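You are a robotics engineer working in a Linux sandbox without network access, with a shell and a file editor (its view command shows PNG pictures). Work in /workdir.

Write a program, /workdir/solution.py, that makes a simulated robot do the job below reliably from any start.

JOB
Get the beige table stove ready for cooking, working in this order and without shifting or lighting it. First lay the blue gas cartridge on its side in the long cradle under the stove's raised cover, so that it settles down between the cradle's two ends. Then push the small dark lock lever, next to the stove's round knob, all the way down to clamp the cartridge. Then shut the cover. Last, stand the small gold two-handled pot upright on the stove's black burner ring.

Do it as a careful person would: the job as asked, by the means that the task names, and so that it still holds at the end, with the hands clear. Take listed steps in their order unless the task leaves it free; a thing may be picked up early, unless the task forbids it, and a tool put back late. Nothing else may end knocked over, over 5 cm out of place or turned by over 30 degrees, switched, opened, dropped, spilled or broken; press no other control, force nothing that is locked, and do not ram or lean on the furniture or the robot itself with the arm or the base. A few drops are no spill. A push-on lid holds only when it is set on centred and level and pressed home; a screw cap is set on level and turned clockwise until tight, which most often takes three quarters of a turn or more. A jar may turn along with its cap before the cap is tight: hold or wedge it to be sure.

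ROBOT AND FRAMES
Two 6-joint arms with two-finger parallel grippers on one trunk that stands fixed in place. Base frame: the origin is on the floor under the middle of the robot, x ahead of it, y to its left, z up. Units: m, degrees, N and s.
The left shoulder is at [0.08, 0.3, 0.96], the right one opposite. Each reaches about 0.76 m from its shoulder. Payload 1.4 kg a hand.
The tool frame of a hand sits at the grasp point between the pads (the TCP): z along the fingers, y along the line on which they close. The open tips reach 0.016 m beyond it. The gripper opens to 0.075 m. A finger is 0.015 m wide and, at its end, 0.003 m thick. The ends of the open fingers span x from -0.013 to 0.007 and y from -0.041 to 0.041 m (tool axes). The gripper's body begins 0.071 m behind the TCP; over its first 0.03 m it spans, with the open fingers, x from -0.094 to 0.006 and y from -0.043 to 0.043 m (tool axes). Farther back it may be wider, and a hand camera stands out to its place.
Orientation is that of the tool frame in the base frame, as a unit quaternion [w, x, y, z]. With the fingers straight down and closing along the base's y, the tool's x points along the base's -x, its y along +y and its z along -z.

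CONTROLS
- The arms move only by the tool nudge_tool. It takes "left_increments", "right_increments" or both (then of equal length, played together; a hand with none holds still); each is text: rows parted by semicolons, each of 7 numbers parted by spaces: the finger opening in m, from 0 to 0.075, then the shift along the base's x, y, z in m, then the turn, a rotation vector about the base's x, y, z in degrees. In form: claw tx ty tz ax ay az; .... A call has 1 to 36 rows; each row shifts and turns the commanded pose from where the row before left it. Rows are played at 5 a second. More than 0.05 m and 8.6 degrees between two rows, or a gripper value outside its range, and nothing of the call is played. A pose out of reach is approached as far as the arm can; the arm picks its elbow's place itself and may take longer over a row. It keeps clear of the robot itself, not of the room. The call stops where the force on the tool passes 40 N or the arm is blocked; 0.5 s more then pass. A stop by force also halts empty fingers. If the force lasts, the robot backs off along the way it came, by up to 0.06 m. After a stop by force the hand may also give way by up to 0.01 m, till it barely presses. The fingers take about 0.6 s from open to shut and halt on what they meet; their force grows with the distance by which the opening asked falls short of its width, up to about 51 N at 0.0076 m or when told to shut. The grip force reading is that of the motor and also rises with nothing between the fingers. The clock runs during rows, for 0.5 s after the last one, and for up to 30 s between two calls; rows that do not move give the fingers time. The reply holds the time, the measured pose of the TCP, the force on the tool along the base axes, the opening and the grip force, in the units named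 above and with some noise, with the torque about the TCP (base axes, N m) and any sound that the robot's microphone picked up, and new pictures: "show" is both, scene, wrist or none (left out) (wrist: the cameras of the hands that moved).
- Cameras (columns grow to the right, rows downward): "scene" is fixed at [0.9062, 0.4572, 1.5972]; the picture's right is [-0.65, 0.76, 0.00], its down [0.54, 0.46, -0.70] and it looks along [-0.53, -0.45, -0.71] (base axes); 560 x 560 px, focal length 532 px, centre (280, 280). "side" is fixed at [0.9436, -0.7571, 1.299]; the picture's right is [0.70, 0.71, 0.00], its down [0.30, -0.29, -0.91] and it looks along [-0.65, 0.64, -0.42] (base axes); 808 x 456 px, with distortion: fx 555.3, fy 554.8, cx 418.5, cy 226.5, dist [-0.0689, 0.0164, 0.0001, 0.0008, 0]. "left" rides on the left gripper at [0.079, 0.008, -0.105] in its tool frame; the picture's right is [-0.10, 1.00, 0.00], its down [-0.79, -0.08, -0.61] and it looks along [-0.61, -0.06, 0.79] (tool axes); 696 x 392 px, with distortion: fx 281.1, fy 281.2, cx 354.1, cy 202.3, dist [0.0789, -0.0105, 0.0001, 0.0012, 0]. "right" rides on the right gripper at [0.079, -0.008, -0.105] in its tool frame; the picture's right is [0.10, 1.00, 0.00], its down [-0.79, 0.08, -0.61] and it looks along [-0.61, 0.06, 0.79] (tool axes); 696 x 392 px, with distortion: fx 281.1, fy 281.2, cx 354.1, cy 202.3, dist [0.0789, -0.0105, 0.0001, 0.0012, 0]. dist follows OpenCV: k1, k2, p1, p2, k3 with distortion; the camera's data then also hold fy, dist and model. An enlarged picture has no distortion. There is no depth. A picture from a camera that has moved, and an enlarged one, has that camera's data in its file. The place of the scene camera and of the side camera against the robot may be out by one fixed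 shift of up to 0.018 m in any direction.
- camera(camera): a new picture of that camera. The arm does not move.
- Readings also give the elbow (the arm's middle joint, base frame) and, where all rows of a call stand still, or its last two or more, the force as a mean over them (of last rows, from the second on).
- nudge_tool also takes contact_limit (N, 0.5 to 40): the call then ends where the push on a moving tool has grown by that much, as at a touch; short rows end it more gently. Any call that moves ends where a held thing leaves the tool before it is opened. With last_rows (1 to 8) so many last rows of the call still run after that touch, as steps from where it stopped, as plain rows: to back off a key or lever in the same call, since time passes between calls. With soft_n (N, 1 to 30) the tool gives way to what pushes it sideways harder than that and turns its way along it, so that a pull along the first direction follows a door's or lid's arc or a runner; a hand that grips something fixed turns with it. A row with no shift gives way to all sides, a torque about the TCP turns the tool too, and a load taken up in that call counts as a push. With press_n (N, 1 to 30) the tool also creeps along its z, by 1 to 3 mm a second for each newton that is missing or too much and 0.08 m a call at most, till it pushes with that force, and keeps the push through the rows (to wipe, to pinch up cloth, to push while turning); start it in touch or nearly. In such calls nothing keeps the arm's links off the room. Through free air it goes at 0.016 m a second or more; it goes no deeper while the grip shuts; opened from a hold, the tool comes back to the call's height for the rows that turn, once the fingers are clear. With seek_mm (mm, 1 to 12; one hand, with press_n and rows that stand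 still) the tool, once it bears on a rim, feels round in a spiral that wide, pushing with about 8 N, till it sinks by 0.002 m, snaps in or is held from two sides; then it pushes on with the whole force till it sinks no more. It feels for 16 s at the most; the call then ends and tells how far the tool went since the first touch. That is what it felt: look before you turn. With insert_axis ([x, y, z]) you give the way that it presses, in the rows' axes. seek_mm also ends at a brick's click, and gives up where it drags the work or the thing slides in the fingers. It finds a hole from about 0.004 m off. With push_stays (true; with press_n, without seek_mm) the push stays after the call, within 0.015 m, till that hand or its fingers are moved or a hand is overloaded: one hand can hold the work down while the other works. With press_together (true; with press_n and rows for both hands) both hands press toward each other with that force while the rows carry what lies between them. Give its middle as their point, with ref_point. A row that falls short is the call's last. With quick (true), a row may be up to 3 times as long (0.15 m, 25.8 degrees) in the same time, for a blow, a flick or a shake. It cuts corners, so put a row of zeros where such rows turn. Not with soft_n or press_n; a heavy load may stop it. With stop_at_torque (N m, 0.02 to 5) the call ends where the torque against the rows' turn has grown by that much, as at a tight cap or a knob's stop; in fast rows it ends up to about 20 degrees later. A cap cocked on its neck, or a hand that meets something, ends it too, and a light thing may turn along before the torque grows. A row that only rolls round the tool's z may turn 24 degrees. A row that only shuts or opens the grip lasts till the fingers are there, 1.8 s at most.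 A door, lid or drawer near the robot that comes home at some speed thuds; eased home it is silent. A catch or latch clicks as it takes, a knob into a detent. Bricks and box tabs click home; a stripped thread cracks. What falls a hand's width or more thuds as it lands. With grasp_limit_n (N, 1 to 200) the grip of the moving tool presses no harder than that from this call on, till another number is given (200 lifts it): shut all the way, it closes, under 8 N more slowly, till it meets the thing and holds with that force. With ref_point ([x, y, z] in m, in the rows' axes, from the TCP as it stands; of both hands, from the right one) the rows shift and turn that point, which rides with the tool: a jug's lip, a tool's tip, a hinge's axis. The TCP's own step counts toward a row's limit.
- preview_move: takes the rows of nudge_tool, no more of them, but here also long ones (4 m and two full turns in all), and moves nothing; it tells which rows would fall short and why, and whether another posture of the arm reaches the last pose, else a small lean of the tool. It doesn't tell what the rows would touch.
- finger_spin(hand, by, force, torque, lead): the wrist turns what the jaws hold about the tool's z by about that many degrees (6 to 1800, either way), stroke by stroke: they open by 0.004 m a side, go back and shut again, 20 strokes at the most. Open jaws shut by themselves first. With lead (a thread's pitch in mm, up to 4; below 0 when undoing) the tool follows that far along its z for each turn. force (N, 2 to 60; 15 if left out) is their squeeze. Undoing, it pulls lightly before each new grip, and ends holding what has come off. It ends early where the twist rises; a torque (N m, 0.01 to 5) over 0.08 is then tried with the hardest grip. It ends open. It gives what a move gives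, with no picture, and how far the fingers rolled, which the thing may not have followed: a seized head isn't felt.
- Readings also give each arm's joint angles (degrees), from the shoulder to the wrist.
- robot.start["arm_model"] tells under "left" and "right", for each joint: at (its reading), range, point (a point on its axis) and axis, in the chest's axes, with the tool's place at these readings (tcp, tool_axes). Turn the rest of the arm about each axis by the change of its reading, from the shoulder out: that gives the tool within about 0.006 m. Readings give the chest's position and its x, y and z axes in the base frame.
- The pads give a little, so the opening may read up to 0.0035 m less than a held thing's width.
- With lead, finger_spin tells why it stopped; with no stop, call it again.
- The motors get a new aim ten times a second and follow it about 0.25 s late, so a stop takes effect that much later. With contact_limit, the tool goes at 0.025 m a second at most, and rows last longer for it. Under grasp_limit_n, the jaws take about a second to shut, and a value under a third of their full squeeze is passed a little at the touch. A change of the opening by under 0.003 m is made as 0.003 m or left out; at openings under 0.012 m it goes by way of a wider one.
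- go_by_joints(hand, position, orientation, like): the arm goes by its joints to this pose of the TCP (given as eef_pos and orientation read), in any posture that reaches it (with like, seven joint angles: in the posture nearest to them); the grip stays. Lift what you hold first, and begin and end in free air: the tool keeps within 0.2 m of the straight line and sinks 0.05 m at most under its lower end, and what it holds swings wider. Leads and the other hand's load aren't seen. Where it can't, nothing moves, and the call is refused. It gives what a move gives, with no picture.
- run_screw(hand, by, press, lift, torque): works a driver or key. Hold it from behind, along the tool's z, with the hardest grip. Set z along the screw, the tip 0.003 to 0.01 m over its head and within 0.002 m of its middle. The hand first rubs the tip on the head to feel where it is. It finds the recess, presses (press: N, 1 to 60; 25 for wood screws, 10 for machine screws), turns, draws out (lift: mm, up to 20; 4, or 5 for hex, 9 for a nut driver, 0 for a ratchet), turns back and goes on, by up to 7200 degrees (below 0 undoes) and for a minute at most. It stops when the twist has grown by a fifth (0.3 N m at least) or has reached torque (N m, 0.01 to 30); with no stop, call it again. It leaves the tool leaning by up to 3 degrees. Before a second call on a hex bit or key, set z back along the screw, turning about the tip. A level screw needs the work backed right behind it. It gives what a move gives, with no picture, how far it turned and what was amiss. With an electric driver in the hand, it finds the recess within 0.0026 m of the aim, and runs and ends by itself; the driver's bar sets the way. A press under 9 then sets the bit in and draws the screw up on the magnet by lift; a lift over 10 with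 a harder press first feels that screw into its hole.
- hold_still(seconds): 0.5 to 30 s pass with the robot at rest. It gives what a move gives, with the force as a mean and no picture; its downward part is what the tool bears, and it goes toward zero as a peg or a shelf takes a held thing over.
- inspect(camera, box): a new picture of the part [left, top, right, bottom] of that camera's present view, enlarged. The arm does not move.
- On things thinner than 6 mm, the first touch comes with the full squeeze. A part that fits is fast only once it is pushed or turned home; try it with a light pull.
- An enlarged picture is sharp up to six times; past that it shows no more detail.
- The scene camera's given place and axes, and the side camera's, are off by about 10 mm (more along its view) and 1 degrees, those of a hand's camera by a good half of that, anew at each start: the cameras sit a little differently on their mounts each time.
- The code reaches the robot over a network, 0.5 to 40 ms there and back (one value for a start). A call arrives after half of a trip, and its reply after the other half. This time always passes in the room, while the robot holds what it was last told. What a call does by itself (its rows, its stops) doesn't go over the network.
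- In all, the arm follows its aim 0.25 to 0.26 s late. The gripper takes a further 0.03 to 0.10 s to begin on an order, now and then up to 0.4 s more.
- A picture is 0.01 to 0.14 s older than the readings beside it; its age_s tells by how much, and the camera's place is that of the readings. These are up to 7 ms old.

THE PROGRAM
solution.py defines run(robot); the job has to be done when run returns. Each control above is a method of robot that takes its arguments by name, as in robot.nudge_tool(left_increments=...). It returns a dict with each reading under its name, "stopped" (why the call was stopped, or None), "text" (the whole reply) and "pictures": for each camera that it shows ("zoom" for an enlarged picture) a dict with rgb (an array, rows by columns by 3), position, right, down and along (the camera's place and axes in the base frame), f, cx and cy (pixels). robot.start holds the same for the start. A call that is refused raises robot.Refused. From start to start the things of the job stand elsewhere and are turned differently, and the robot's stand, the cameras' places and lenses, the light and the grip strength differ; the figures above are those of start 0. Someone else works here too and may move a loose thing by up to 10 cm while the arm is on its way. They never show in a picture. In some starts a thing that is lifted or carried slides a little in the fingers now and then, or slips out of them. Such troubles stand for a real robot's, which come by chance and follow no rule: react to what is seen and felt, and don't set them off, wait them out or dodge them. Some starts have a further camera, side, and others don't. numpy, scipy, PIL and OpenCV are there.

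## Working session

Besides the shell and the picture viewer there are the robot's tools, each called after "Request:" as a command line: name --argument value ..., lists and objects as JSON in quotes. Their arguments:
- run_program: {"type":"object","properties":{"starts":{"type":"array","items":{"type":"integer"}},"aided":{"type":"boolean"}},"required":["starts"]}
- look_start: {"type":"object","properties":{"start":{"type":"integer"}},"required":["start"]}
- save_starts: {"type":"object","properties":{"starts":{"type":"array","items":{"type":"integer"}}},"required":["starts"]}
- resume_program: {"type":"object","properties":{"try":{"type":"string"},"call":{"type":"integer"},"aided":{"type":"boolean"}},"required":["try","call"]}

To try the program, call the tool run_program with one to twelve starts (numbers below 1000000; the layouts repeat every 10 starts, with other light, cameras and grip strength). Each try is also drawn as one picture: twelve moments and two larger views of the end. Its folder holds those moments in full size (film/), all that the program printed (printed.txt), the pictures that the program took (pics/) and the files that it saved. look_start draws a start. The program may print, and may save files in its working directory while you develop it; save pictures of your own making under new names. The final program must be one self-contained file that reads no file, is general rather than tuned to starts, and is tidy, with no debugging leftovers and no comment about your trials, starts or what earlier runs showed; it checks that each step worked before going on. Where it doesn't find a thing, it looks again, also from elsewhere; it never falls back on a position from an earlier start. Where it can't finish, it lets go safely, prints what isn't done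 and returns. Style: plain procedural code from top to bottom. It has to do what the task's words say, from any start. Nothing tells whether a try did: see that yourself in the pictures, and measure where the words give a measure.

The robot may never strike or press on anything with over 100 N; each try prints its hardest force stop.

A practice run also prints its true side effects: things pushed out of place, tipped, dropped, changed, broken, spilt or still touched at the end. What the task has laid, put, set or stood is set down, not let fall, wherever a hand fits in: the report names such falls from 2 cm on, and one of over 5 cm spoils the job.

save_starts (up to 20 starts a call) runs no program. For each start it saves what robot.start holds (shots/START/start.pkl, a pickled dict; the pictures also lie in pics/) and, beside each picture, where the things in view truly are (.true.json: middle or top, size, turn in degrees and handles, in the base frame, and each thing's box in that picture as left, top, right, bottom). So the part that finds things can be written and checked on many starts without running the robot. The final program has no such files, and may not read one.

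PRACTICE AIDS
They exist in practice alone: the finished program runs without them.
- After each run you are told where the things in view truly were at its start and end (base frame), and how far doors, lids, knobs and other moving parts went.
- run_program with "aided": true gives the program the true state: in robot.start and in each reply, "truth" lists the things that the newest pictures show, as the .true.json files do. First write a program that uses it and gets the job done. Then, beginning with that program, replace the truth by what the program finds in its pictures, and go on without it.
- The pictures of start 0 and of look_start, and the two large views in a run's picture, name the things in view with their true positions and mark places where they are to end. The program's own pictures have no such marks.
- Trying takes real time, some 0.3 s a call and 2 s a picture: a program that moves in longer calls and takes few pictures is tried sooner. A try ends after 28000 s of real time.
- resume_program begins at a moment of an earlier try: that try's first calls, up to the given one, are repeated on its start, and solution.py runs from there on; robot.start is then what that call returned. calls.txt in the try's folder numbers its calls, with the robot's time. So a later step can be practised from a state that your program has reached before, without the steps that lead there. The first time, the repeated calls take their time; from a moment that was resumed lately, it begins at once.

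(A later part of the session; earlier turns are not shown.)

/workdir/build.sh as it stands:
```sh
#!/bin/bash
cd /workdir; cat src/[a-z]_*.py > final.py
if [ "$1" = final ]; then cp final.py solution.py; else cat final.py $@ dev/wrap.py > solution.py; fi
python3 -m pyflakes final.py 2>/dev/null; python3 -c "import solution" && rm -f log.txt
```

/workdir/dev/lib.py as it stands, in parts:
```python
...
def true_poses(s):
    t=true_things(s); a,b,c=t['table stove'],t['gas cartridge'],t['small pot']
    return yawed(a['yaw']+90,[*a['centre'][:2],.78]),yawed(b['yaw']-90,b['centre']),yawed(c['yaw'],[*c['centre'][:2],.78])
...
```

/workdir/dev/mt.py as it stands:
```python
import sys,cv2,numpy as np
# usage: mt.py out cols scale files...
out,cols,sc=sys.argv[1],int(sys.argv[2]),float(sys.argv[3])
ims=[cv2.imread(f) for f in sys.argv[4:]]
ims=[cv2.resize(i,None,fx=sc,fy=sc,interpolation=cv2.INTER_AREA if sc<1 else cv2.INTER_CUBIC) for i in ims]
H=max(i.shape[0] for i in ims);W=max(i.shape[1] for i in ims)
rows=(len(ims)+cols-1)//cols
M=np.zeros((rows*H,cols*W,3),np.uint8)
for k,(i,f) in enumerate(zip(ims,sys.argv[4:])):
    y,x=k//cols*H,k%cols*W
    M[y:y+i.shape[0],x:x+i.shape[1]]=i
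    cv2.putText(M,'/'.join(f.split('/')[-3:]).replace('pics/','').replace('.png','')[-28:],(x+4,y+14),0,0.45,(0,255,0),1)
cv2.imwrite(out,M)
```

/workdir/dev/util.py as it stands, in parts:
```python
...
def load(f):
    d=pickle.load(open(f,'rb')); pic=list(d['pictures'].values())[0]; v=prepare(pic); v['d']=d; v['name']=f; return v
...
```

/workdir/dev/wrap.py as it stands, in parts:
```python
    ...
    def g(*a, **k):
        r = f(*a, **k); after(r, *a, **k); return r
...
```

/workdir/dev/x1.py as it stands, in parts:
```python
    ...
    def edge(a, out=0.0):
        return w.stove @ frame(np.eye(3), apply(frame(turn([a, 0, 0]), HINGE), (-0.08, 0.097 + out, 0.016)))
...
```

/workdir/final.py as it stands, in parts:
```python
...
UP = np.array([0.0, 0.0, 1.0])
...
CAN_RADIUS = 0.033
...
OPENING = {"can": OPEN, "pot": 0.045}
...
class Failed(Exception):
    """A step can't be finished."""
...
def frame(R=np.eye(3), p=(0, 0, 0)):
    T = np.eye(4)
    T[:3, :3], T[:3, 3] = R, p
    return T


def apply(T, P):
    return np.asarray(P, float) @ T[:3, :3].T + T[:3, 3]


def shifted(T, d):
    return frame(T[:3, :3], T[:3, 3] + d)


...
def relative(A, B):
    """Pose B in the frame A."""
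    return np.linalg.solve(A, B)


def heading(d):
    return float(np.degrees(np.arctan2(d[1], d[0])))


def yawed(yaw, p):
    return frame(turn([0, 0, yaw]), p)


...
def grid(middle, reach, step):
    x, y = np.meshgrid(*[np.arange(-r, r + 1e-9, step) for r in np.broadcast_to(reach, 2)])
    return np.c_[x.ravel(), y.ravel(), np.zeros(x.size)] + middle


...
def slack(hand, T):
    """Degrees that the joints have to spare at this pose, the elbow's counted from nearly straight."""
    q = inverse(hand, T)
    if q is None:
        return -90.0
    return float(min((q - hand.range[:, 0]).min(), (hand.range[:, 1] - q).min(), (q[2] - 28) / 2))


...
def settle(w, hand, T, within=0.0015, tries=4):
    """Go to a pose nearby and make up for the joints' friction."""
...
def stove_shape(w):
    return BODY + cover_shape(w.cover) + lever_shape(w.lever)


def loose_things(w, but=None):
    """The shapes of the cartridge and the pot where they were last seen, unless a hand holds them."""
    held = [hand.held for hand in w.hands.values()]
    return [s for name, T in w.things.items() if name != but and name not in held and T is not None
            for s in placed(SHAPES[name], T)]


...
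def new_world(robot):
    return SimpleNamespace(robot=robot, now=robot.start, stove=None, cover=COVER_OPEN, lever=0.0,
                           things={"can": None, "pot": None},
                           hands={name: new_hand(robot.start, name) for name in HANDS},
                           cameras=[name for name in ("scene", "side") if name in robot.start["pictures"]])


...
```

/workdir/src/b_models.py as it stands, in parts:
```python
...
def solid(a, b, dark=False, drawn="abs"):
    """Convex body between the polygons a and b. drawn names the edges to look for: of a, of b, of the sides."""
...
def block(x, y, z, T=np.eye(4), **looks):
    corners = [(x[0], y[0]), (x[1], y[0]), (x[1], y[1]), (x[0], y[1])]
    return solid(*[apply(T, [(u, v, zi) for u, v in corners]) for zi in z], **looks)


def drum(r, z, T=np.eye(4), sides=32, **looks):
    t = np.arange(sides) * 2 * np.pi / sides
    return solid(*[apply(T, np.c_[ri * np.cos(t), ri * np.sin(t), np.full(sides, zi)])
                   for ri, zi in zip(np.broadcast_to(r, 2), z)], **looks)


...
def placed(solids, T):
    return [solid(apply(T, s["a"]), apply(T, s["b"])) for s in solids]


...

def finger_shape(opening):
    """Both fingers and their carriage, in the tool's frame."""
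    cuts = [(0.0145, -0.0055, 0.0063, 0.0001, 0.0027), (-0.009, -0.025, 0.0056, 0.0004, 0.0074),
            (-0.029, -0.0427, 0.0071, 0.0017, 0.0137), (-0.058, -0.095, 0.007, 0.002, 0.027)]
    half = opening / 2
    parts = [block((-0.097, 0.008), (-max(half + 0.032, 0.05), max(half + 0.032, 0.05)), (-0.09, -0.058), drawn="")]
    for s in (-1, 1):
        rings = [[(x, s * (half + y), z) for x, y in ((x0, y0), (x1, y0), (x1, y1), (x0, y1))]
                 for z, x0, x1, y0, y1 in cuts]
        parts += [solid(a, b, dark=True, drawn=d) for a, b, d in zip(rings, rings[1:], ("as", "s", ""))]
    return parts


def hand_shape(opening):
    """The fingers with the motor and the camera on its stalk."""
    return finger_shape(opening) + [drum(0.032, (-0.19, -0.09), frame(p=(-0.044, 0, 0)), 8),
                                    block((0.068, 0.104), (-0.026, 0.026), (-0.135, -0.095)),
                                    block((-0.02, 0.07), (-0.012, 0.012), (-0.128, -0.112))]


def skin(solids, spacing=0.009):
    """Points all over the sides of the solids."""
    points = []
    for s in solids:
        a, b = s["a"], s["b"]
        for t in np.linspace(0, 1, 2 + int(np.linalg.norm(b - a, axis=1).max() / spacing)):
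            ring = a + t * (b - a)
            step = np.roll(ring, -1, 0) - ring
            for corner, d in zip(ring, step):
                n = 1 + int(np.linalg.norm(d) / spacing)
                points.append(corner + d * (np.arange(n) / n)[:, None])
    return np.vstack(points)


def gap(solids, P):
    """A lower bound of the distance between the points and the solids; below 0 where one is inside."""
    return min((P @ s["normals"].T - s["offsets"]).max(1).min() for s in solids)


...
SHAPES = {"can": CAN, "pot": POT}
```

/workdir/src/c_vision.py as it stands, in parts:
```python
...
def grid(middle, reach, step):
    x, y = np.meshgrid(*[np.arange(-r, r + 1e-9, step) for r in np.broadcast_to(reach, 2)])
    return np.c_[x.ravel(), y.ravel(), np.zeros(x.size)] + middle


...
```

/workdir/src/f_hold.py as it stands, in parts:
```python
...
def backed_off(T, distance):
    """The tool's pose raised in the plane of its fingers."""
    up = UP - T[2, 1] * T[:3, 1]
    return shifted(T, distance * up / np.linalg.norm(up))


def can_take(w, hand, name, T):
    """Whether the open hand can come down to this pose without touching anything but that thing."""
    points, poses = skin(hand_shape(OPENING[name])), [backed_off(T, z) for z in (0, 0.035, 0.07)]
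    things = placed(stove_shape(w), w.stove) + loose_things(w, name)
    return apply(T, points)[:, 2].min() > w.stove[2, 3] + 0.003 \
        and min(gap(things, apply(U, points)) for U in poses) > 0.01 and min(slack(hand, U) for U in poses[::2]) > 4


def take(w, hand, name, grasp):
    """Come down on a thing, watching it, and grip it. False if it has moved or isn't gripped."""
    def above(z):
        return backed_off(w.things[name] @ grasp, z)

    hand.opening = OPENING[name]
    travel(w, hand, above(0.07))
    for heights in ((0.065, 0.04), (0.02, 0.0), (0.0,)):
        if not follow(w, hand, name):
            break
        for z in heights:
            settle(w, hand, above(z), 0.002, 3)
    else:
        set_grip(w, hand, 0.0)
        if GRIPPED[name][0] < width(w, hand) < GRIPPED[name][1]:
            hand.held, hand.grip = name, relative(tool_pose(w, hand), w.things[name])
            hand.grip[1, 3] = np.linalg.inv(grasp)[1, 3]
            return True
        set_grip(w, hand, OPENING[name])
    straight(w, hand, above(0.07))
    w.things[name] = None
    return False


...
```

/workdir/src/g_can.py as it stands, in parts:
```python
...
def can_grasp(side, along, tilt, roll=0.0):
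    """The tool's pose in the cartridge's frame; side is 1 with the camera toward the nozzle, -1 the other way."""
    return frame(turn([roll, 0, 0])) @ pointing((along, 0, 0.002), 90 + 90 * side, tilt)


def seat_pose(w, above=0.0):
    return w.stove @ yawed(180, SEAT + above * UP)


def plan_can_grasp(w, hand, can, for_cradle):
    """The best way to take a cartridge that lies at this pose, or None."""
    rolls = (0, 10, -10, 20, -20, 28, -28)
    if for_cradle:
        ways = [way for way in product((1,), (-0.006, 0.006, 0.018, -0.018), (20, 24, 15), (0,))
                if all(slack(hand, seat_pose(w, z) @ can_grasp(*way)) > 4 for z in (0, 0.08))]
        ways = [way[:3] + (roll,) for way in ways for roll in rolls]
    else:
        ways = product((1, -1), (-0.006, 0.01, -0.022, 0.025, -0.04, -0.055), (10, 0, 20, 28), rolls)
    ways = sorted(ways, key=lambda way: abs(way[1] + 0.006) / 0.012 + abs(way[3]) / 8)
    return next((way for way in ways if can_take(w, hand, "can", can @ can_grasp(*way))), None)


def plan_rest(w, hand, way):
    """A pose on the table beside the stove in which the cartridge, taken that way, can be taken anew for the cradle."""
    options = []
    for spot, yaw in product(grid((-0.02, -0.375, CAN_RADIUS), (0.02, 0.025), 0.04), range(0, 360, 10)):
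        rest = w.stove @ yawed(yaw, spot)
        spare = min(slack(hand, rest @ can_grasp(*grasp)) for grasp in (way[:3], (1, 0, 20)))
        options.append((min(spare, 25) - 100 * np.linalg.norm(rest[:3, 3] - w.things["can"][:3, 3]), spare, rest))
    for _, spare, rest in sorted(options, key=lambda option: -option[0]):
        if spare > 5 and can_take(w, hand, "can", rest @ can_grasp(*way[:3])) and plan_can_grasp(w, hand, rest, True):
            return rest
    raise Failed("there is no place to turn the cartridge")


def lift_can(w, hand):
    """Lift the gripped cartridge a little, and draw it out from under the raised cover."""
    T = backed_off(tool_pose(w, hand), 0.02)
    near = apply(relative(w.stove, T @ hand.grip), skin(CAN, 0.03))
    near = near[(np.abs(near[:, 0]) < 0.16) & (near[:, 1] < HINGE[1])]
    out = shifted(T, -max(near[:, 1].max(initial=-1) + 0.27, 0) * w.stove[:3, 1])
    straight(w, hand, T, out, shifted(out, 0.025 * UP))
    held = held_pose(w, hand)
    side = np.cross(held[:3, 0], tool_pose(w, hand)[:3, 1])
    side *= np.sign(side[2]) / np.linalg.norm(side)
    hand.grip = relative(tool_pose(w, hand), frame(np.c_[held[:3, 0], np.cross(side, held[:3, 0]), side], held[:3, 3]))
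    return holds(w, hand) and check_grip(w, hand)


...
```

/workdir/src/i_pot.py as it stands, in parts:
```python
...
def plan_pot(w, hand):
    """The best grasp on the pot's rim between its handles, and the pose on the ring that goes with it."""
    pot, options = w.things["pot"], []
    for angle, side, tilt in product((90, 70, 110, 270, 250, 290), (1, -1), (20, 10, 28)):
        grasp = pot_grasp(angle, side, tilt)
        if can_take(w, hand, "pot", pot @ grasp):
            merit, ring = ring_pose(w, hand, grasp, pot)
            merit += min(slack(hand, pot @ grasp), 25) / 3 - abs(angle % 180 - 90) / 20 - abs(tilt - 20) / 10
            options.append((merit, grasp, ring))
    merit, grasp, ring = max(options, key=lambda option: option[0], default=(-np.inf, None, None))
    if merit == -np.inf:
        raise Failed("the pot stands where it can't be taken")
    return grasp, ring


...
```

View /workdir/v.png

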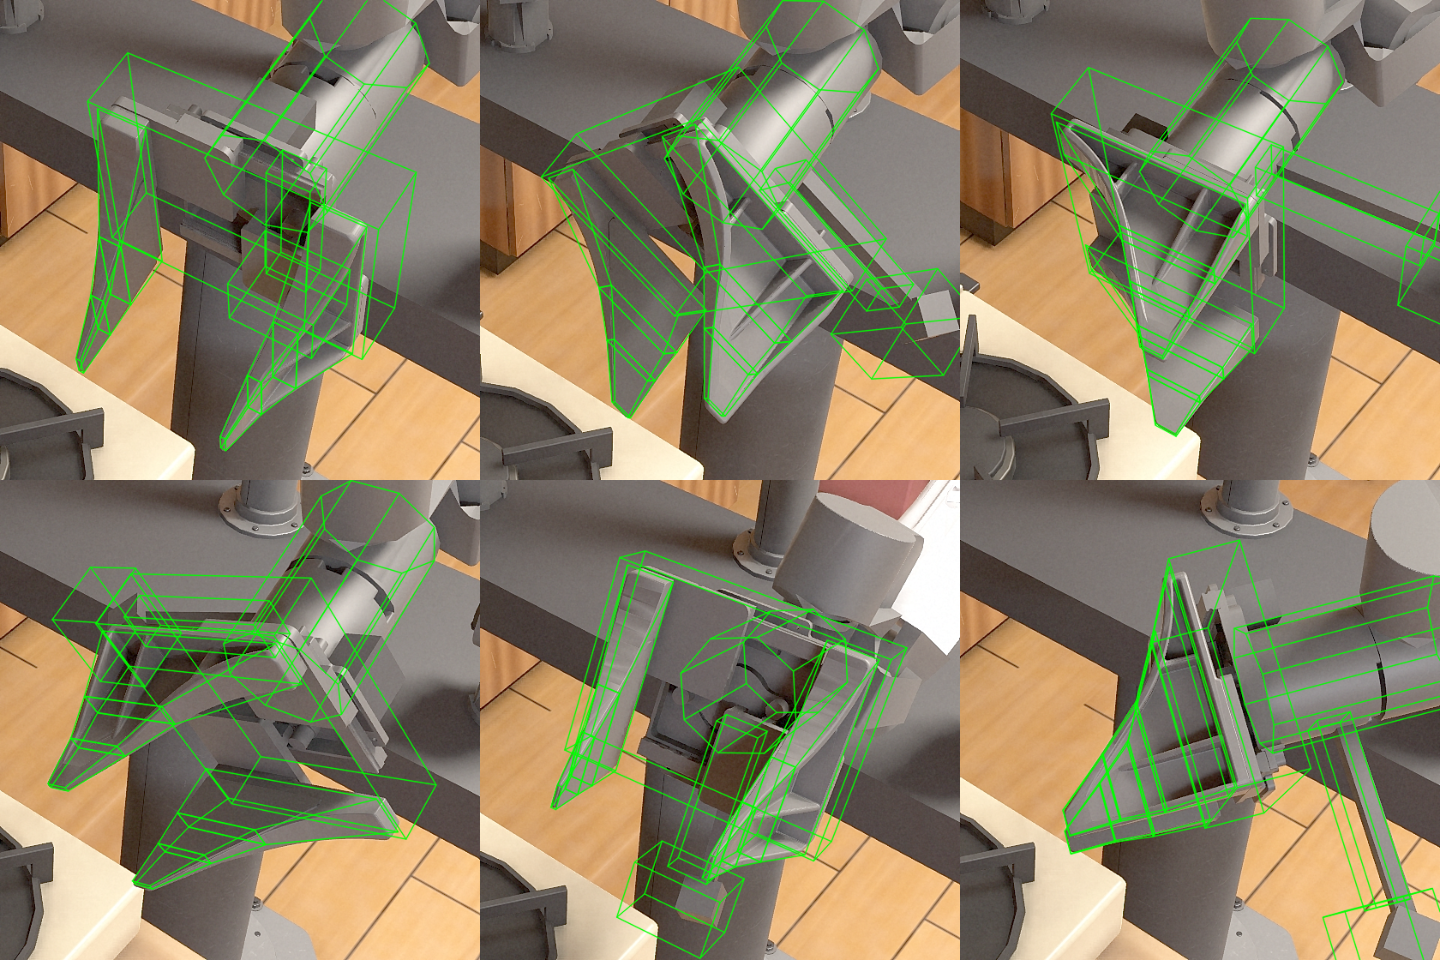

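```bash
cd /workdir; python3 - <<'E'
s=open('src/b_models.py').read()
a=s.index("def finger_shape"); b=s.index("def skin")
s=s[:a]+'''def finger_shape(opening):
    """Both fingers and their carriage, in the tool's frame."""
    # At each z: the x of the slanted and of the straight edge, the y of the inner face, and of the outer at each edge.
    cuts = [(0.0145, -0.0055, 0.0063, 0.0001, 0.0027, 0.0027), (-0.009, -0.025, 0.0056, 0.0004, 0.0074, 0.0074),
            (-0.029, -0.0427, 0.0071, 0.0017, 0.011, 0.0137), (-0.058, -0.09, 0.007, 0.002, 0.017, 0.027),
            (-0.07, -0.094, 0.007, 0.002, 0.017, 0.027)]
    parts = [block((-0.094, 0.008), (-0.047, 0.047), (-0.09, -0.058), drawn="")]
    for s in (-1, 1):
        rings = [[(x, s * (opening / 2 + y), z) for x, y in ((x0, y0), (x1, y0), (x1, y2), (x0, y1))]
                 for z, x0, x1, y0, y1, y2 in cuts]
        parts += [solid(a, b, dark=True, drawn=d) for a, b, d in zip(rings, rings[1:], ("as", "s", "", ""))]
    return parts


def wrist_shape():
    """The gripper's motor, and the camera on its stalk."""
    return [drum(0.032, (-0.19, -0.09), frame(p=(-0.044, 0, 0)), 8),
            block((0.066, 0.096), (-0.02, 0.02), (-0.124, -0.094)),
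            block((-0.02, 0.07), (-0.012, 0.012), (-0.128, -0.11))]


def hand_shape(opening):
    return finger_shape(opening) + wrist_shape()


'''+s[b:]
open('src/b_models.py','w').write(s)
s=open('src/f_hold.py').read()
a=s.index("def can_take"); b=s.index("def take")
s=s[:a]+'''def room_to_take(w, hand, name, pose, grasp):
    """How far the open hand stays from all else when it comes down on a thing at this pose; -1 if it can't."""
    T, points = pose @ grasp, skin(hand_shape(OPENING[name]))
    poses = [backed_off(T, z) for z in (0, 0.035, 0.07)]
    if apply(T, points)[:, 2].min() < w.stove[2, 3] + 0.003 or min(slack(hand, U) for U in poses[::2]) < 4 \\
            or gap(SHAPES[name], apply(grasp, skin(wrist_shape()))) < 0.008:
        return -1.0
    things = placed(stove_shape(w), w.stove) + loose_things(w, name)
    return min(gap(things, apply(U, points)) for U in poses)


'''+s[b:]
open('src/f_hold.py','w').write(s)
s=open('src/g_can.py').read()
a=s.index("def plan_can_grasp"); b=s.index("def lift_can")
s=s[:a]+'''def plan_can_grasp(w, hand, can, for_cradle):
    """The plainest way with room enough to take a cartridge that lies at this pose, or None."""
    if for_cradle:
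        ways = [way for way in product((1,), (-0.006, 0.006, 0.018, -0.018), (20, 24, 15))
                if all(slack(hand, seat_pose(w, z) @ can_grasp(*way)) > 4 for z in (0, 0.08))]
    else:
        ways = product((1, -1), (-0.006, 0.015, -0.025, 0.035, -0.045, -0.06), (10, 0, 24, 38))
    ways = sorted((way + (roll,) for way in ways for roll in (0, 10, -10, 20, -20, 27, -27)),
                  key=lambda way: abs(way[1] + 0.006) / 0.012 + abs(way[3]) / 8)
    best, most = None, 0.012 if for_cradle else 0.005
    for way in ways:
        room = room_to_take(w, hand, "can", can, can_grasp(*way))
        if room > most:
            best, most = way, room
        if room > 0.015:
            break
    return best


def plan_rest(w, hand, way):
    """A pose on the table beside the stove in which the cartridge, taken that way, can be taken anew for the cradle."""
    options = []
    for spot, yaw in product(grid((-0.02, -0.375, CAN_RADIUS), (0.02, 0.025), 0.04), range(0, 360, 10)):
        rest = w.stove @ yawed(yaw, spot)
        spare = min(slack(hand, rest @ can_grasp(*grasp)) for grasp in (way[:3], (1, 0, 20)))
        options.append((min(spare, 25) - 100 * np.linalg.norm(rest[:3, 3] - w.things["can"][:3, 3]), rest))
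    for _, rest in sorted(options, key=lambda option: -option[0]):
        if room_to_take(w, hand, "can", rest, can_grasp(*way[:3])) > 0.015 and plan_can_grasp(w, hand, rest, True):
            return rest
    raise Failed("there is no place to turn the cartridge")


'''+s[b:]
open('src/g_can.py','w').write(s)
s=open('src/i_pot.py').read()
s=s.replace('if can_take(w, hand, "pot", pot @ grasp):','if room_to_take(w, hand, "pot", pot, grasp) > 0.012:')
open('src/i_pot.py','w').write(s)
E
./build.sh; cat > dev/t8.py <<'E'
exec(open('/workdir/dev/lib.py').read())
for s in range(10):
    st=pickle.load(open('shots/%d/start.pkl'%s,'rb'))
    w=new_world(SimpleNamespace(start=st)); w.stove,can,pot=true_poses(s); h=w.hands['right']; w.things={'can':can,'pot':pot}
    t=time.time(); way=plan_can_grasp(w,h,can,True); txt=''
    if way is None:
        way=plan_can_grasp(w,h,can,False); rest=plan_rest(w,h,way); txt='rest %s %d -> %s'%(np.round(relative(w.stove,rest)[:2,3]*1000),heading(rest[:3,0]),plan_can_grasp(w,h,rest,True))
    rm=room_to_take(w,h,'can',can,can_grasp(*way))
    t1=time.time(); w.cover=0; g,r=plan_pot(w,w.hands['left']); G=pot@g; Rr=r@g
    print(s,way,'room %d'%(rm*1000),txt,'%.1fs'%(t1-t),'| pot',np.round((G[:3,3]-pot[:3,3])*1000),'yaw %d tilt %d'%(heading(-G[:3,0]),-np.degrees(np.arcsin(G[2,0]))),'-> yaw %d'%heading(-Rr[:3,0]),'slack %d %d'%(slack(w.hands['left'],G),slack(w.hands['left'],shifted(Rr,.04*UP))),'%.1fs'%(time.time()-t1))
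E
python3 dev/t8.py
```

```text
0 (-1, -0.006, 10, 0) room 26 rest [ -40. -400.] 80 -> (1, -0.006, 20, 0) 10.4s | pot [16. 67. 63.] yaw -13 tilt 27 -> yaw 17 slack 36 12 7.1s
1 (1, -0.006, 20, -20) room 24  1.6s | pot [18. 67. 63.] yaw -14 tilt 20 -> yaw -14 slack 39 24 3.6s
2 (-1, -0.006, 24, 0) room 16 rest [   0. -360.] 80 -> (1, -0.018, 15, 0) 7.6s | pot [-62.  30.  63.] yaw 63 tilt 27 -> yaw 18 slack 47 21 8.3s
3 (1, 0.035, 38, -20) room 22 rest [   0. -360.] 150 -> (1, -0.006, 20, 0) 13.0s | pot [ 1. 69. 63.] yaw 0 tilt 27 -> yaw 14 slack 30 12 5.9s
4 (-1, 0.035, 0, 27) room 19 rest [ -40. -360.] -100 -> (1, -0.006, 24, 0) 11.4s | pot [ 4. 69. 63.] yaw -3 tilt 27 -> yaw 12 slack 27 17 5.6s
5 (1, -0.006, 0, -20) room 21 rest [ -40. -360.] 90 -> (1, -0.018, 24, -20) 8.5s | pot [20. 66. 63.] yaw -16 tilt 27 -> yaw 12 slack 36 12 5.2s
6 (1, -0.045, 10, -20) room 18 rest [   0. -360.] 90 -> (1, -0.018, 15, 0) 10.5s | pot [-68.  11.  63.] yaw 81 tilt 27 -> yaw 21 slack 45 21 6.5s
7 (-1, -0.006, 38, 20) room 19 rest [   0. -360.] 80 -> (1, -0.018, 15, 0) 6.3s | pot [-64. -25.  63.] yaw -69 tilt 27 -> yaw -69 slack 33 21 7.7s
8 (-1, -0.006, 10, 0) room 22 rest [   0. -360.] 80 -> (1, -0.018, 15, 0) 6.4s | pot [-68. -11.  63.] yaw 99 tilt 27 -> yaw 24 slack 47 20 5.1s
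9 (1, -0.018, 15, -20) room 14  2.1s | pot [-38.  58.  63.] yaw 33 tilt 27 -> yaw 18 slack 43 21 4.3s
```

```bash
cd /workdir; python3 - <<'E'
s=open('src/g_can.py').read()
a=s.index("def plan_rest"); b=s.index("def lift_can")
s=s[:a]+'''def plan_rest(w, hand, way):
    """A pose on the table beside the stove in which the cartridge, taken that way, can be taken anew for the cradle."""
    grasps, options = (can_grasp(*way[:3]), can_grasp(1, -0.006, 20)), []
    for spot, yaw in product(grid((-0.025, -0.38, CAN_RADIUS), (0.015, 0.025), (0.03, 0.05)), range(60, 301, 10)):
        rest = w.stove @ yawed(yaw, spot)
        spare = min(slack(hand, rest @ grasp) for grasp in grasps)
        far = np.linalg.norm(rest[:3, 3] - w.things["can"][:3, 3])
        options.append((min(spare, 22) - abs(yaw - 180) / 15 - 50 * far, rest))
    for _, rest in sorted(options, key=lambda option: -option[0]):
        if all(room_to_take(w, hand, "can", rest, grasp) > 0.019 for grasp in grasps):
            return rest
    raise Failed("there is no place to turn the cartridge")


'''+s[b:]
open('src/g_can.py','w').write(s)
s=open('src/c_vision.py').read()
s=s.replace("np.meshgrid(*[np.arange(-r, r + 1e-9, step) for r in np.broadcast_to(reach, 2)])","np.meshgrid(*[np.arange(-r, r + 1e-9, d) for r, d in zip(np.broadcast_to(reach, 2), np.broadcast_to(step, 2))])")
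open('src/c_vision.py','w').write(s)
E
./build.sh; python3 dev/t8.py | cut -d'|' -f1
```

```text
0 (-1, -0.006, 10, 0) room 26 rest [ -40. -405.] -109 -> (1, -0.006, 20, 0) 2.4s 
1 (1, -0.006, 20, -20) room 24  1.6s 
2 (-1, -0.006, 24, 0) room 16 rest [ -10. -405.] -100 -> (1, -0.006, 20, 0) 2.7s 
3 (1, 0.035, 38, -20) room 22 rest [ -10. -355.] 180 -> (1, -0.006, 20, 0) 11.5s 
4 (-1, 0.035, 0, 27) room 19 rest [ -10. -355.] -100 -> (1, -0.006, 24, 0) 7.6s 
5 (1, -0.006, 0, -20) room 21 rest [ -40. -355.] -149 -> (1, -0.006, 20, 0) 3.1s 
6 (1, -0.045, 10, -20) room 18 rest [ -10. -355.] 180 -> (1, -0.006, 20, 0) 9.9s 
7 (-1, -0.006, 38, 20) room 19 rest [ -10. -405.] 70 -> (1, -0.006, 20, 0) 3.2s 
8 (-1, -0.006, 10, 0) room 22 rest [ -10. -405.] -109 -> (1, -0.006, 20, 0) 4.0s 
9 (1, -0.018, 15, -20) room 14  3.0s 
```

Request:
run_program --starts '[0,3,4]'

```text
start 0: the program ran to its end; ended at 205 s after 117 calls; force stops 0; side effects: none; picture: runs/009_start0/film.png
truly, at the start (base frame, m): gas cartridge middle [0.541, -0.336, 0.813], turned 86.0 degrees; cartridge bay top [0.533, -0.115, 0.796], turned -90.0 degrees; cartridge lock lever middle [0.375, -0.084, 0.834], slid to 0.0 (shut 0.0, open 0.028); cartridge cover middle [0.522, -0.203, 0.891], turned to 115.0 degrees (shut 0.0, open 115.0); small pot middle [0.465, 0.363, 0.818], turned -13.0 degrees; table stove ring top [0.522, 0.05, 0.895], turned -90.0 degrees; floor fan vanes middle [0.112, -0.736, 0.99], turned to 0.0 degrees (shut 0.0, open 180.0); table stove middle [0.522, 0.002, 0.837], turned -90.0 degrees; steel rice bowl middle [0.695, 0.435, 0.808], turned -90.0 degrees; rice measure middle [0.69, 0.57, 0.815], turned -90.0 degrees; table stove gas inlet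 middle [0.426, -0.115, 0.829], slid to -0.0 (shut 0.0, open 0.009); table stove knob middle [0.378, -0.13, 0.822], turned to 0.0 degrees (shut 0.0, open 150.0)
truly, at the end (base frame, m): gas cartridge middle [0.521, -0.115, 0.829], turned 90.0 degrees; cartridge lock lever middle [0.375, -0.084, 0.806], slid to 0.0278 (shut 0.0, open 0.028); cartridge cover middle [0.522, -0.122, 0.87], turned to -0.0 degrees (shut 0.0, open 115.0); small pot middle [0.521, 0.052, 0.933], turned 20.0 degrees; table stove ring top [0.522, 0.05, 0.895], turned -90.0 degrees; table stove knob middle [0.379, -0.13, 0.822], turned to 0.0 degrees (shut 0.0, open 150.0); table stove gas inlet middle [0.422, -0.115, 0.829], slid to 0.0037 (shut 0.0, open 0.009); floor fan vanes middle [0.112, -0.736, 0.99], turned to 0.0 degrees (shut 0.0, open 180.0)
truly, parts that move: cartridge lock lever slides from 0 (shut) to 28 (open) mm: 0 at the start, 0 to 28 on the way, 27.8 at the end; cartridge cover turns from 0 (shut) to 115 (open) degrees: 115 at the start, -0 to 115 on the way, -0 at the end; floor fan vanes turns from 0 (shut) to 180 (open) degrees: 0 at the start, 0 to 0 on the way, 0 at the end; table stove gas inlet slides from 0 (shut) to 9 (open) mm: -0 at the start, -0 to 3.9 on the way, 3.7 at the end; table stove knob turns from 0 (shut) to 150 (open) degrees: 0 at the start, 0 to 0 on the way, 0 at the end; cartridge clamp plate slides from 0 (shut) to 28 (open) mm: 0 at the start, 0 to 28 on the way, 27.8 at the end; rice cooker cook key slides from 0 (shut) to 2 (open) mm: -0 at the start, -0 to -0 on the way, -0 at the end

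start 3: the program ran to its end; ended at 445 s after 162 calls; force stops 0; side effects: none; picture: runs/009_start3/film.png
truly, at the start (base frame, m): gas cartridge middle [0.525, -0.275, 0.813], turned -48.0 degrees; cartridge bay top [0.533, -0.115, 0.796], turned -90.0 degrees; cartridge lock lever middle [0.375, -0.084, 0.834], slid to 0.0 (shut 0.0, open 0.028); cartridge cover middle [0.522, -0.203, 0.891], turned to 115.0 degrees (shut 0.0, open 115.0); small pot middle [0.489, 0.442, 0.818], turned 159.0 degrees; table stove ring top [0.522, 0.05, 0.895], turned -90.0 degrees; table stove middle [0.522, 0.002, 0.837], turned -90.0 degrees; steel rice bowl middle [0.695, 0.435, 0.808], turned -90.0 degrees; rice measure middle [0.69, 0.57, 0.815], turned -90.0 degrees; table stove gas inlet middle [0.426, -0.115, 0.829], slid to -0.0 (shut 0.0, open 0.009); table stove knob middle [0.378, -0.13, 0.822], turned to 0.0 degrees (shut 0.0, open 150.0); rice cooker cook key middle [0.797, 0.48, 0.842], slid to -0.0 (shut 0.0, open 0.002); lettuce leaf middle [0.741, -0.485, 0.787], turned -10.0 degrees
truly, at the end (base frame, m): gas cartridge middle [0.503, -0.251, 0.813], turned -49.0 degrees; cartridge bay top [0.533, -0.115, 0.796], turned -90.0 degrees; cartridge lock lever middle [0.375, -0.084, 0.834], slid to 0.0 (shut 0.0, open 0.028); cartridge cover middle [0.522, -0.203, 0.891], turned to 115.0 degrees (shut 0.0, open 115.0); small pot middle [0.489, 0.442, 0.818], turned 159.0 degrees; table stove ring top [0.522, 0.05, 0.895], turned -90.0 degrees; table stove gas inlet middle [0.426, -0.115, 0.829], slid to -0.0 (shut 0.0, open 0.009); table stove knob middle [0.378, -0.13, 0.822], turned to 0.0 degrees (shut 0.0, open 150.0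); cartridge clamp plate middle [0.644, -0.115, 0.825], slid to 0.0 (shut 0.0, open 0.028); lettuce leaf middle [0.74, -0.38, 0.79], turned -10.0 degrees; chilli pouch middle [0.73, -0.19, 0.79], turned 0.0 degrees; kelp pouch middle [0.73, -0.19, 0.783], turned 0.0 degrees; basket middle [0.74, -0.435, 0.8], turned -90.0 degrees; lettuce leaf middle [0.741, -0.485, 0.787], turned -10.0 degrees; table stove middle [0.522, 0.002, 0.837], turned -90.0 degrees; long spoon middle [0.845, -0.198, 0.783], turned -90.0 degrees
truly, parts that move: cartridge lock lever slides from 0 (shut) to 28 (open) mm: 0 at the start, 0 to 0 on the way, 0 at the end; cartridge cover turns from 0 (shut) to 115 (open) degrees: 115 at the start, 115 to 115 on the way, 115 at the end; table stove gas inlet slides from 0 (shut) to 9 (open) mm: -0 at the start, -0 to -0 on the way, -0 at the end; table stove knob turns from 0 (shut) to 150 (open) degrees: 0 at the start, 0 to 0 on the way, 0 at the end; rice cooker cook key slides from 0 (shut) to 2 (open) mm: -0 at the start, -0 to -0 on the way, -0 at the end; cartridge clamp plate slides from 0 (shut) to 28 (open) mm: 0 at the start, 0 to 0 on the way, 0 at the end
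Traceback (most recent call last):
  File "solution.py", line 1302, in run
    _run(robot)
    ~~~~^^^^^^^
  File "solution.py", line 1238, in run
    load_cartridge(w)
    ~~~~~~~~~~~~~~^^^
  File "solution.py", line 1059, in load_cartridge
    raise Failed("the cartridge didn't get into the cradle")
<run_path>.Failed: the cartridge didn't get into the cradle

start 4: the program ran to its end; ended at 62 s after 24 calls; force stops 0; side effects: none; picture: runs/009_start4/film.png
truly, at the start (base frame, m): gas cartridge middle [0.559, -0.223, 0.813], turned 49.0 degrees; cartridge bay top [0.533, -0.065, 0.796], turned -90.0 degrees; cartridge lock lever middle [0.375, -0.034, 0.834], slid to 0.0 (shut 0.0, open 0.028); cartridge cover middle [0.522, -0.153, 0.891], turned to 115.0 degrees (shut 0.0, open 115.0); small pot middle [0.516, 0.417, 0.818], turned -3.0 degrees; table stove ring top [0.522, 0.1, 0.895], turned -90.0 degrees; table stove knob middle [0.378, -0.08, 0.822], turned to 0.0 degrees (shut 0.0, open 150.0); table stove gas inlet middle [0.426, -0.065, 0.829], slid to -0.0 (shut 0.0, open 0.009); table stove middle [0.522, 0.052, 0.837], turned -90.0 degrees; cartridge clamp plate middle [0.644, -0.065, 0.825], slid to 0.0 (shut 0.0, open 0.028); lettuce leaf middle [0.74, -0.33, 0.79], turned -10.0 degrees; steel rice bowl middle [0.695, 0.485, 0.808], turned -90.0 degrees; basket middle [0.74, -0.385, 0.8], turned -90.0 degrees; lettuce leaf middle [0.741, -0.435, 0.787], turned -10.0 degrees; chilli pouch middle [0.73, -0.14, 0.79], turned 0.0 degrees; kelp pouch middle [0.73, -0.14, 0.783], turned 0.0 degrees
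truly, at the end (base frame, m): gas cartridge middle [0.495, -0.195, 0.813], turned -108.0 degrees; cartridge bay top [0.533, -0.065, 0.796], turned -90.0 degrees; cartridge lock lever middle [0.375, -0.034, 0.834], slid to 0.0 (shut 0.0, open 0.028); cartridge cover middle [0.522, -0.153, 0.891], turned to 115.0 degrees (shut 0.0, open 115.0); small pot middle [0.516, 0.417, 0.818], turned -3.0 degrees; table stove ring top [0.522, 0.1, 0.895], turned -90.0 degrees; lettuce leaf middle [0.74, -0.33, 0.79], turned -10.0 degrees; basket middle [0.74, -0.385, 0.8], turned -90.0 degrees; lettuce leaf middle [0.741, -0.435, 0.787], turned -10.0 degrees; table stove gas inlet middle [0.426, -0.065, 0.829], slid to -0.0 (shut 0.0, open 0.009); table stove knob middle [0.378, -0.08, 0.822], turned to 0.0 degrees (shut 0.0, open 150.0); cartridge clamp plate middle [0.644, -0.065, 0.825], slid to 0.0 (shut 0.0, open 0.028); chilli pouch middle [0.73, -0.14, 0.79], turned 0.0 degrees; kelp pouch middle [0.73, -0.14, 0.783], turned 0.0 degrees; egg middle [0.746, -0.584, 0.803], turned -4.0 degrees; table stove middle [0.522, 0.052, 0.837], turned -90.0 degrees
truly, parts that move: cartridge lock lever slides from 0 (shut) to 28 (open) mm: 0 at the start, 0 to 0 on the way, 0 at the end; cartridge cover turns from 0 (shut) to 115 (open) degrees: 115 at the start, 115 to 115 on the way, 115 at the end; table stove knob turns from 0 (shut) to 150 (open) degrees: 0 at the start, 0 to 0 on the way, 0 at the end; table stove gas inlet slides from 0 (shut) to 9 (open) mm: -0 at the start, -0 to -0 on the way, -0 at the end; cartridge clamp plate slides from 0 (shut) to 28 (open) mm: 0 at the start, 0 to 0 on the way, 0 at the end
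Traceback (most recent call last):
  File "solution.py", line 1302, in run
    _run(robot)
    ~~~~^^^^^^^
  File "solution.py", line 1238, in run
    load_cartridge(w)
    ~~~~~~~~~~~~~~^^^
  File "solution.py", line 1047, in load_cartridge
    raise Failed("the cartridge lies where it can't be taken")
<run_path>.Failed: the cartridge lies where it can't be taken
```

```bash
cd /workdir; cat > dev/lg.sh <<'E'
#!/bin/bash
# lg.sh run [from-pattern] [n] : the log without settle lines
sed -n "/${2:-.}/,\$p" /workdir/runs/$1/log.txt | grep -v "settle(straight).*g[0-9]*$" | sed -e 's/twist //; s/score /s/; s/seen /n/; s/\.0\b//g; s/, /,/g; s/  */ /g' | cut -c1-${4:-150} | head -${3:-60}
E
chmod +x dev/lg.sh; dev/lg.sh 009_start3 room_view 36; echo; dev/lg.sh 009_start4 room_view 20
```

```text
 #5 room_view s0.68 n1379 odd 0.1 [-1.1,-0.3,-0.9] [0.1,-0,-0.1] -> 
 #6 search s0.67 colour 0.39 n233 [0.1,-285,38] h-137.7 p-0.2
 t35.8 r locate(travel) n5 d[123.2,59.9,8.8] -> [-150.6,-298.9,269.2] h-175.5 p-22.1 F[-6.1,-1.4,-5.8] w0.0749 g0
 #7 look s0.60 n1178 odd 2 [-11.6,-14.2,-5.5] [-0.9,-2.2,-2] -> 
 #8 search s0.57 colour 0.32 n231 [-5.8,-284.9,40.3] h-137.7 p-0
 = plan_can_grasp None
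 = plan_can_grasp [ 1.0e+00 1.5e-02 3.8e+01 -2.0e+01]
 t49.2 r take(travel) n8 d[137.3,-32.2,-168.5] -> [4.7,-310.7,116.7] h-151.8 p-35.9 F[1.6,0.8,3.4] w0.0749 g0
 #9 look s0.54 n209 odd 1.4 [-4.8,0.5,1.9] [-0,1.4,0.2] -> 
 #10 follow s0.72 n126 odd 1.3 [3.1,0.5,-4.2] [0,-0,-0.2] -> [-2.7,-284.3,36.2] h-137.8 p-0.1
 = follow True
 #11 look s0.52 n164 odd 1 [-1.2,2.2,0.3] [-0.2,-0,-0.1] -> 
 #12 follow s0.66 n186 odd 0.3 [0,-0.2,-0.8] [-0.1,0.1,0.5] -> [-2.7,-284.5,35.4] h-137.4 p0.1
 = follow True
 #13 look s0.46 n108 odd 0.4 [0.1,-0.4,0.3] [-0.1,0,0.2] -> 
 #14 follow s0.50 n220 odd 0.6 [0.9,1.4,-1.6] [0.1,-0.1,-0.1] -> [-1.9,-283.1,33.8] h-137.5 p-0.2
 = follow False
 t65.5 r take(straight) n5 d[15.5,-18,64.3] -> [-2.1,-310.4,94] h-153.2 p-34.2 F[-4.1,3.3,-1.6] w0.0749 g0
 = take False
 #15 room_view s0.67 n1350 odd 0.1 [-1.4,-0.1,-0.6] [0,-0,-0.1] -> 
 #16 search s0.51 colour 0.24 n109 [26,-218,35] h44.9 p-0.1
 t72.9 r locate(travel) n9 d[-116.6,65.1,178.3] -> [-116.2,-251.1,272] h-167.6 p-22.5 F[4.5,0,1.5] w0.0749 g0
 #17 look s0.59 n1190 odd 1.2 [3.8,-1.7,-1.2] [0.3,-1.1,-0.3] -> 
 #18 search s0.57 colour 0.28 n157 [-9.8,-278,37.1] h-138 p0.1
 = plan_can_grasp None
 = plan_can_grasp [ 1.0e+00 1.5e-02 3.8e+01 -2.7e+01]
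 t90.3 r take(travel) n9 d[117.6,-66.5,-175.8] -> [-0.3,-312.3,109.7] h-156.9 p-33.6 F[6,-2.6,2] w0.0749 g0
 #19 look s0.51 n194 odd 1 [-2.7,-0.2,0.1] [-0,0.9,0.2] -> 
 #20 follow s0.69 n143 odd 0.6 [1.7,0.4,-1.5] [-0,0,0.1] -> [-8.1,-277.7,35.6] h-137.9 p0.1
 = follow True
 #21 look s0.53 n164 odd 0.9 [-0.9,1.9,0.9] [-0.2,0.1,-0] -> 
 #22 follow s0.65 n176 odd 0.2 [-0,-0.4,-0.3] [0,-0,0.4] -> [-8.2,-278.1,35.3] h-137.5 p-0
 = follow True
 #23 look s0.45 n138 odd 0.3 [0.6,0.3,0.5] [-0.1,0,0] -> 
 #24 follow s0.48 n215 odd 0.6 [0.5,1.4,-1.6] [0.1,-0.1,-0.1] -> [-7.7,-276.7,33.7] h-137.7 p-0.1
 = follow False

 #5 room_view s0.75 n1397 odd 0.8 [-7.8,4,3.1] [-0.2,-0.4,-0] -> 
 #6 search s0.74 colour 0.35 n102 [17.9,-258.4,33.8] h139.6 p0.1
 t35.1 r locate(travel) n6 d[133.2,113.9,10.8] -> [-135.2,-288.7,271] h-167.7 p-21.8 F[-6.8,-2.8,-4.6] w0.0750 g0
 #7 look s0.59 n1137 odd 1.3 [-6.6,-11.6,9.6] [-1.8,0.5,-0.8] -> 
 #8 search s0.65 colour 0.32 n246 [30.9,-279.1,44.3] h-41.6 p0.4
 = plan_can_grasp None
 = plan_can_grasp [-1. 0.035 0. 27. ]
 t53.3 r take(travel) n8 d[163.3,-47.8,-154.5] -> [37.4,-324.3,110] h138.9 p-0.6 F[-7.2,1.2,0.2] w0.0750 g0
 #9 look s0.67 n116 odd 0.5 [-2.8,-0.8,-1.2] [-0.3,0.1,0.2] -> 
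 #10 follow s0.19 n149 odd 2.3 [5.5,-3.2,6.5] [-0.2,-0.3,-0.2] -> [36.4,-282.3,50.8] h-41.8 p0.3
 = follow False
 t55.5 r take(straight) n1 d[-4.8,-3,-2.8] -> [36.5,-326.8,104.3] h138.2 p0.3 F[-1,0.2,0] w0.0750 g0
 = take False
 #11 room_view s0.75 n1397 odd 0.8 [-7.6,4,3] [-0.2,-0.4,-0] -> 
 #12 search s0.55 colour 0.27 n137 [177.2,-418.6,34.2] h-89.1 p0.2
 t61.3 r locate(travel) n7 d[-52.7,-75.8,168] -> [-13.6,-403,267.4] h174.3 p-27.5 F[-2.5,-1.2,-3.4] w0.0750 g0
 #13 look s0.59 n235 odd 0.8 [1.5,2.9,1.5] [-0.2,-0,-0.4] -> 
 #14 search s0.40 colour 0.20 n211 [235.1,-514.5,33.2] h-0.6 p-0.4
 = plan_can_grasp None
 = plan_can_grasp None
```

```bash
cd /workdir; rm -f v.png; python3 dev/mt.py v.png 3 0.75 runs/009_start4/d012_search.jpg runs/009_start4/d014_search.jpg runs/009_start4/d010_follow.jpg runs/009_start3/d016_search.jpg runs/009_start3/d014_follow.jpg runs/009_start3/d012_follow.jpg
```

```text
(no output)
```

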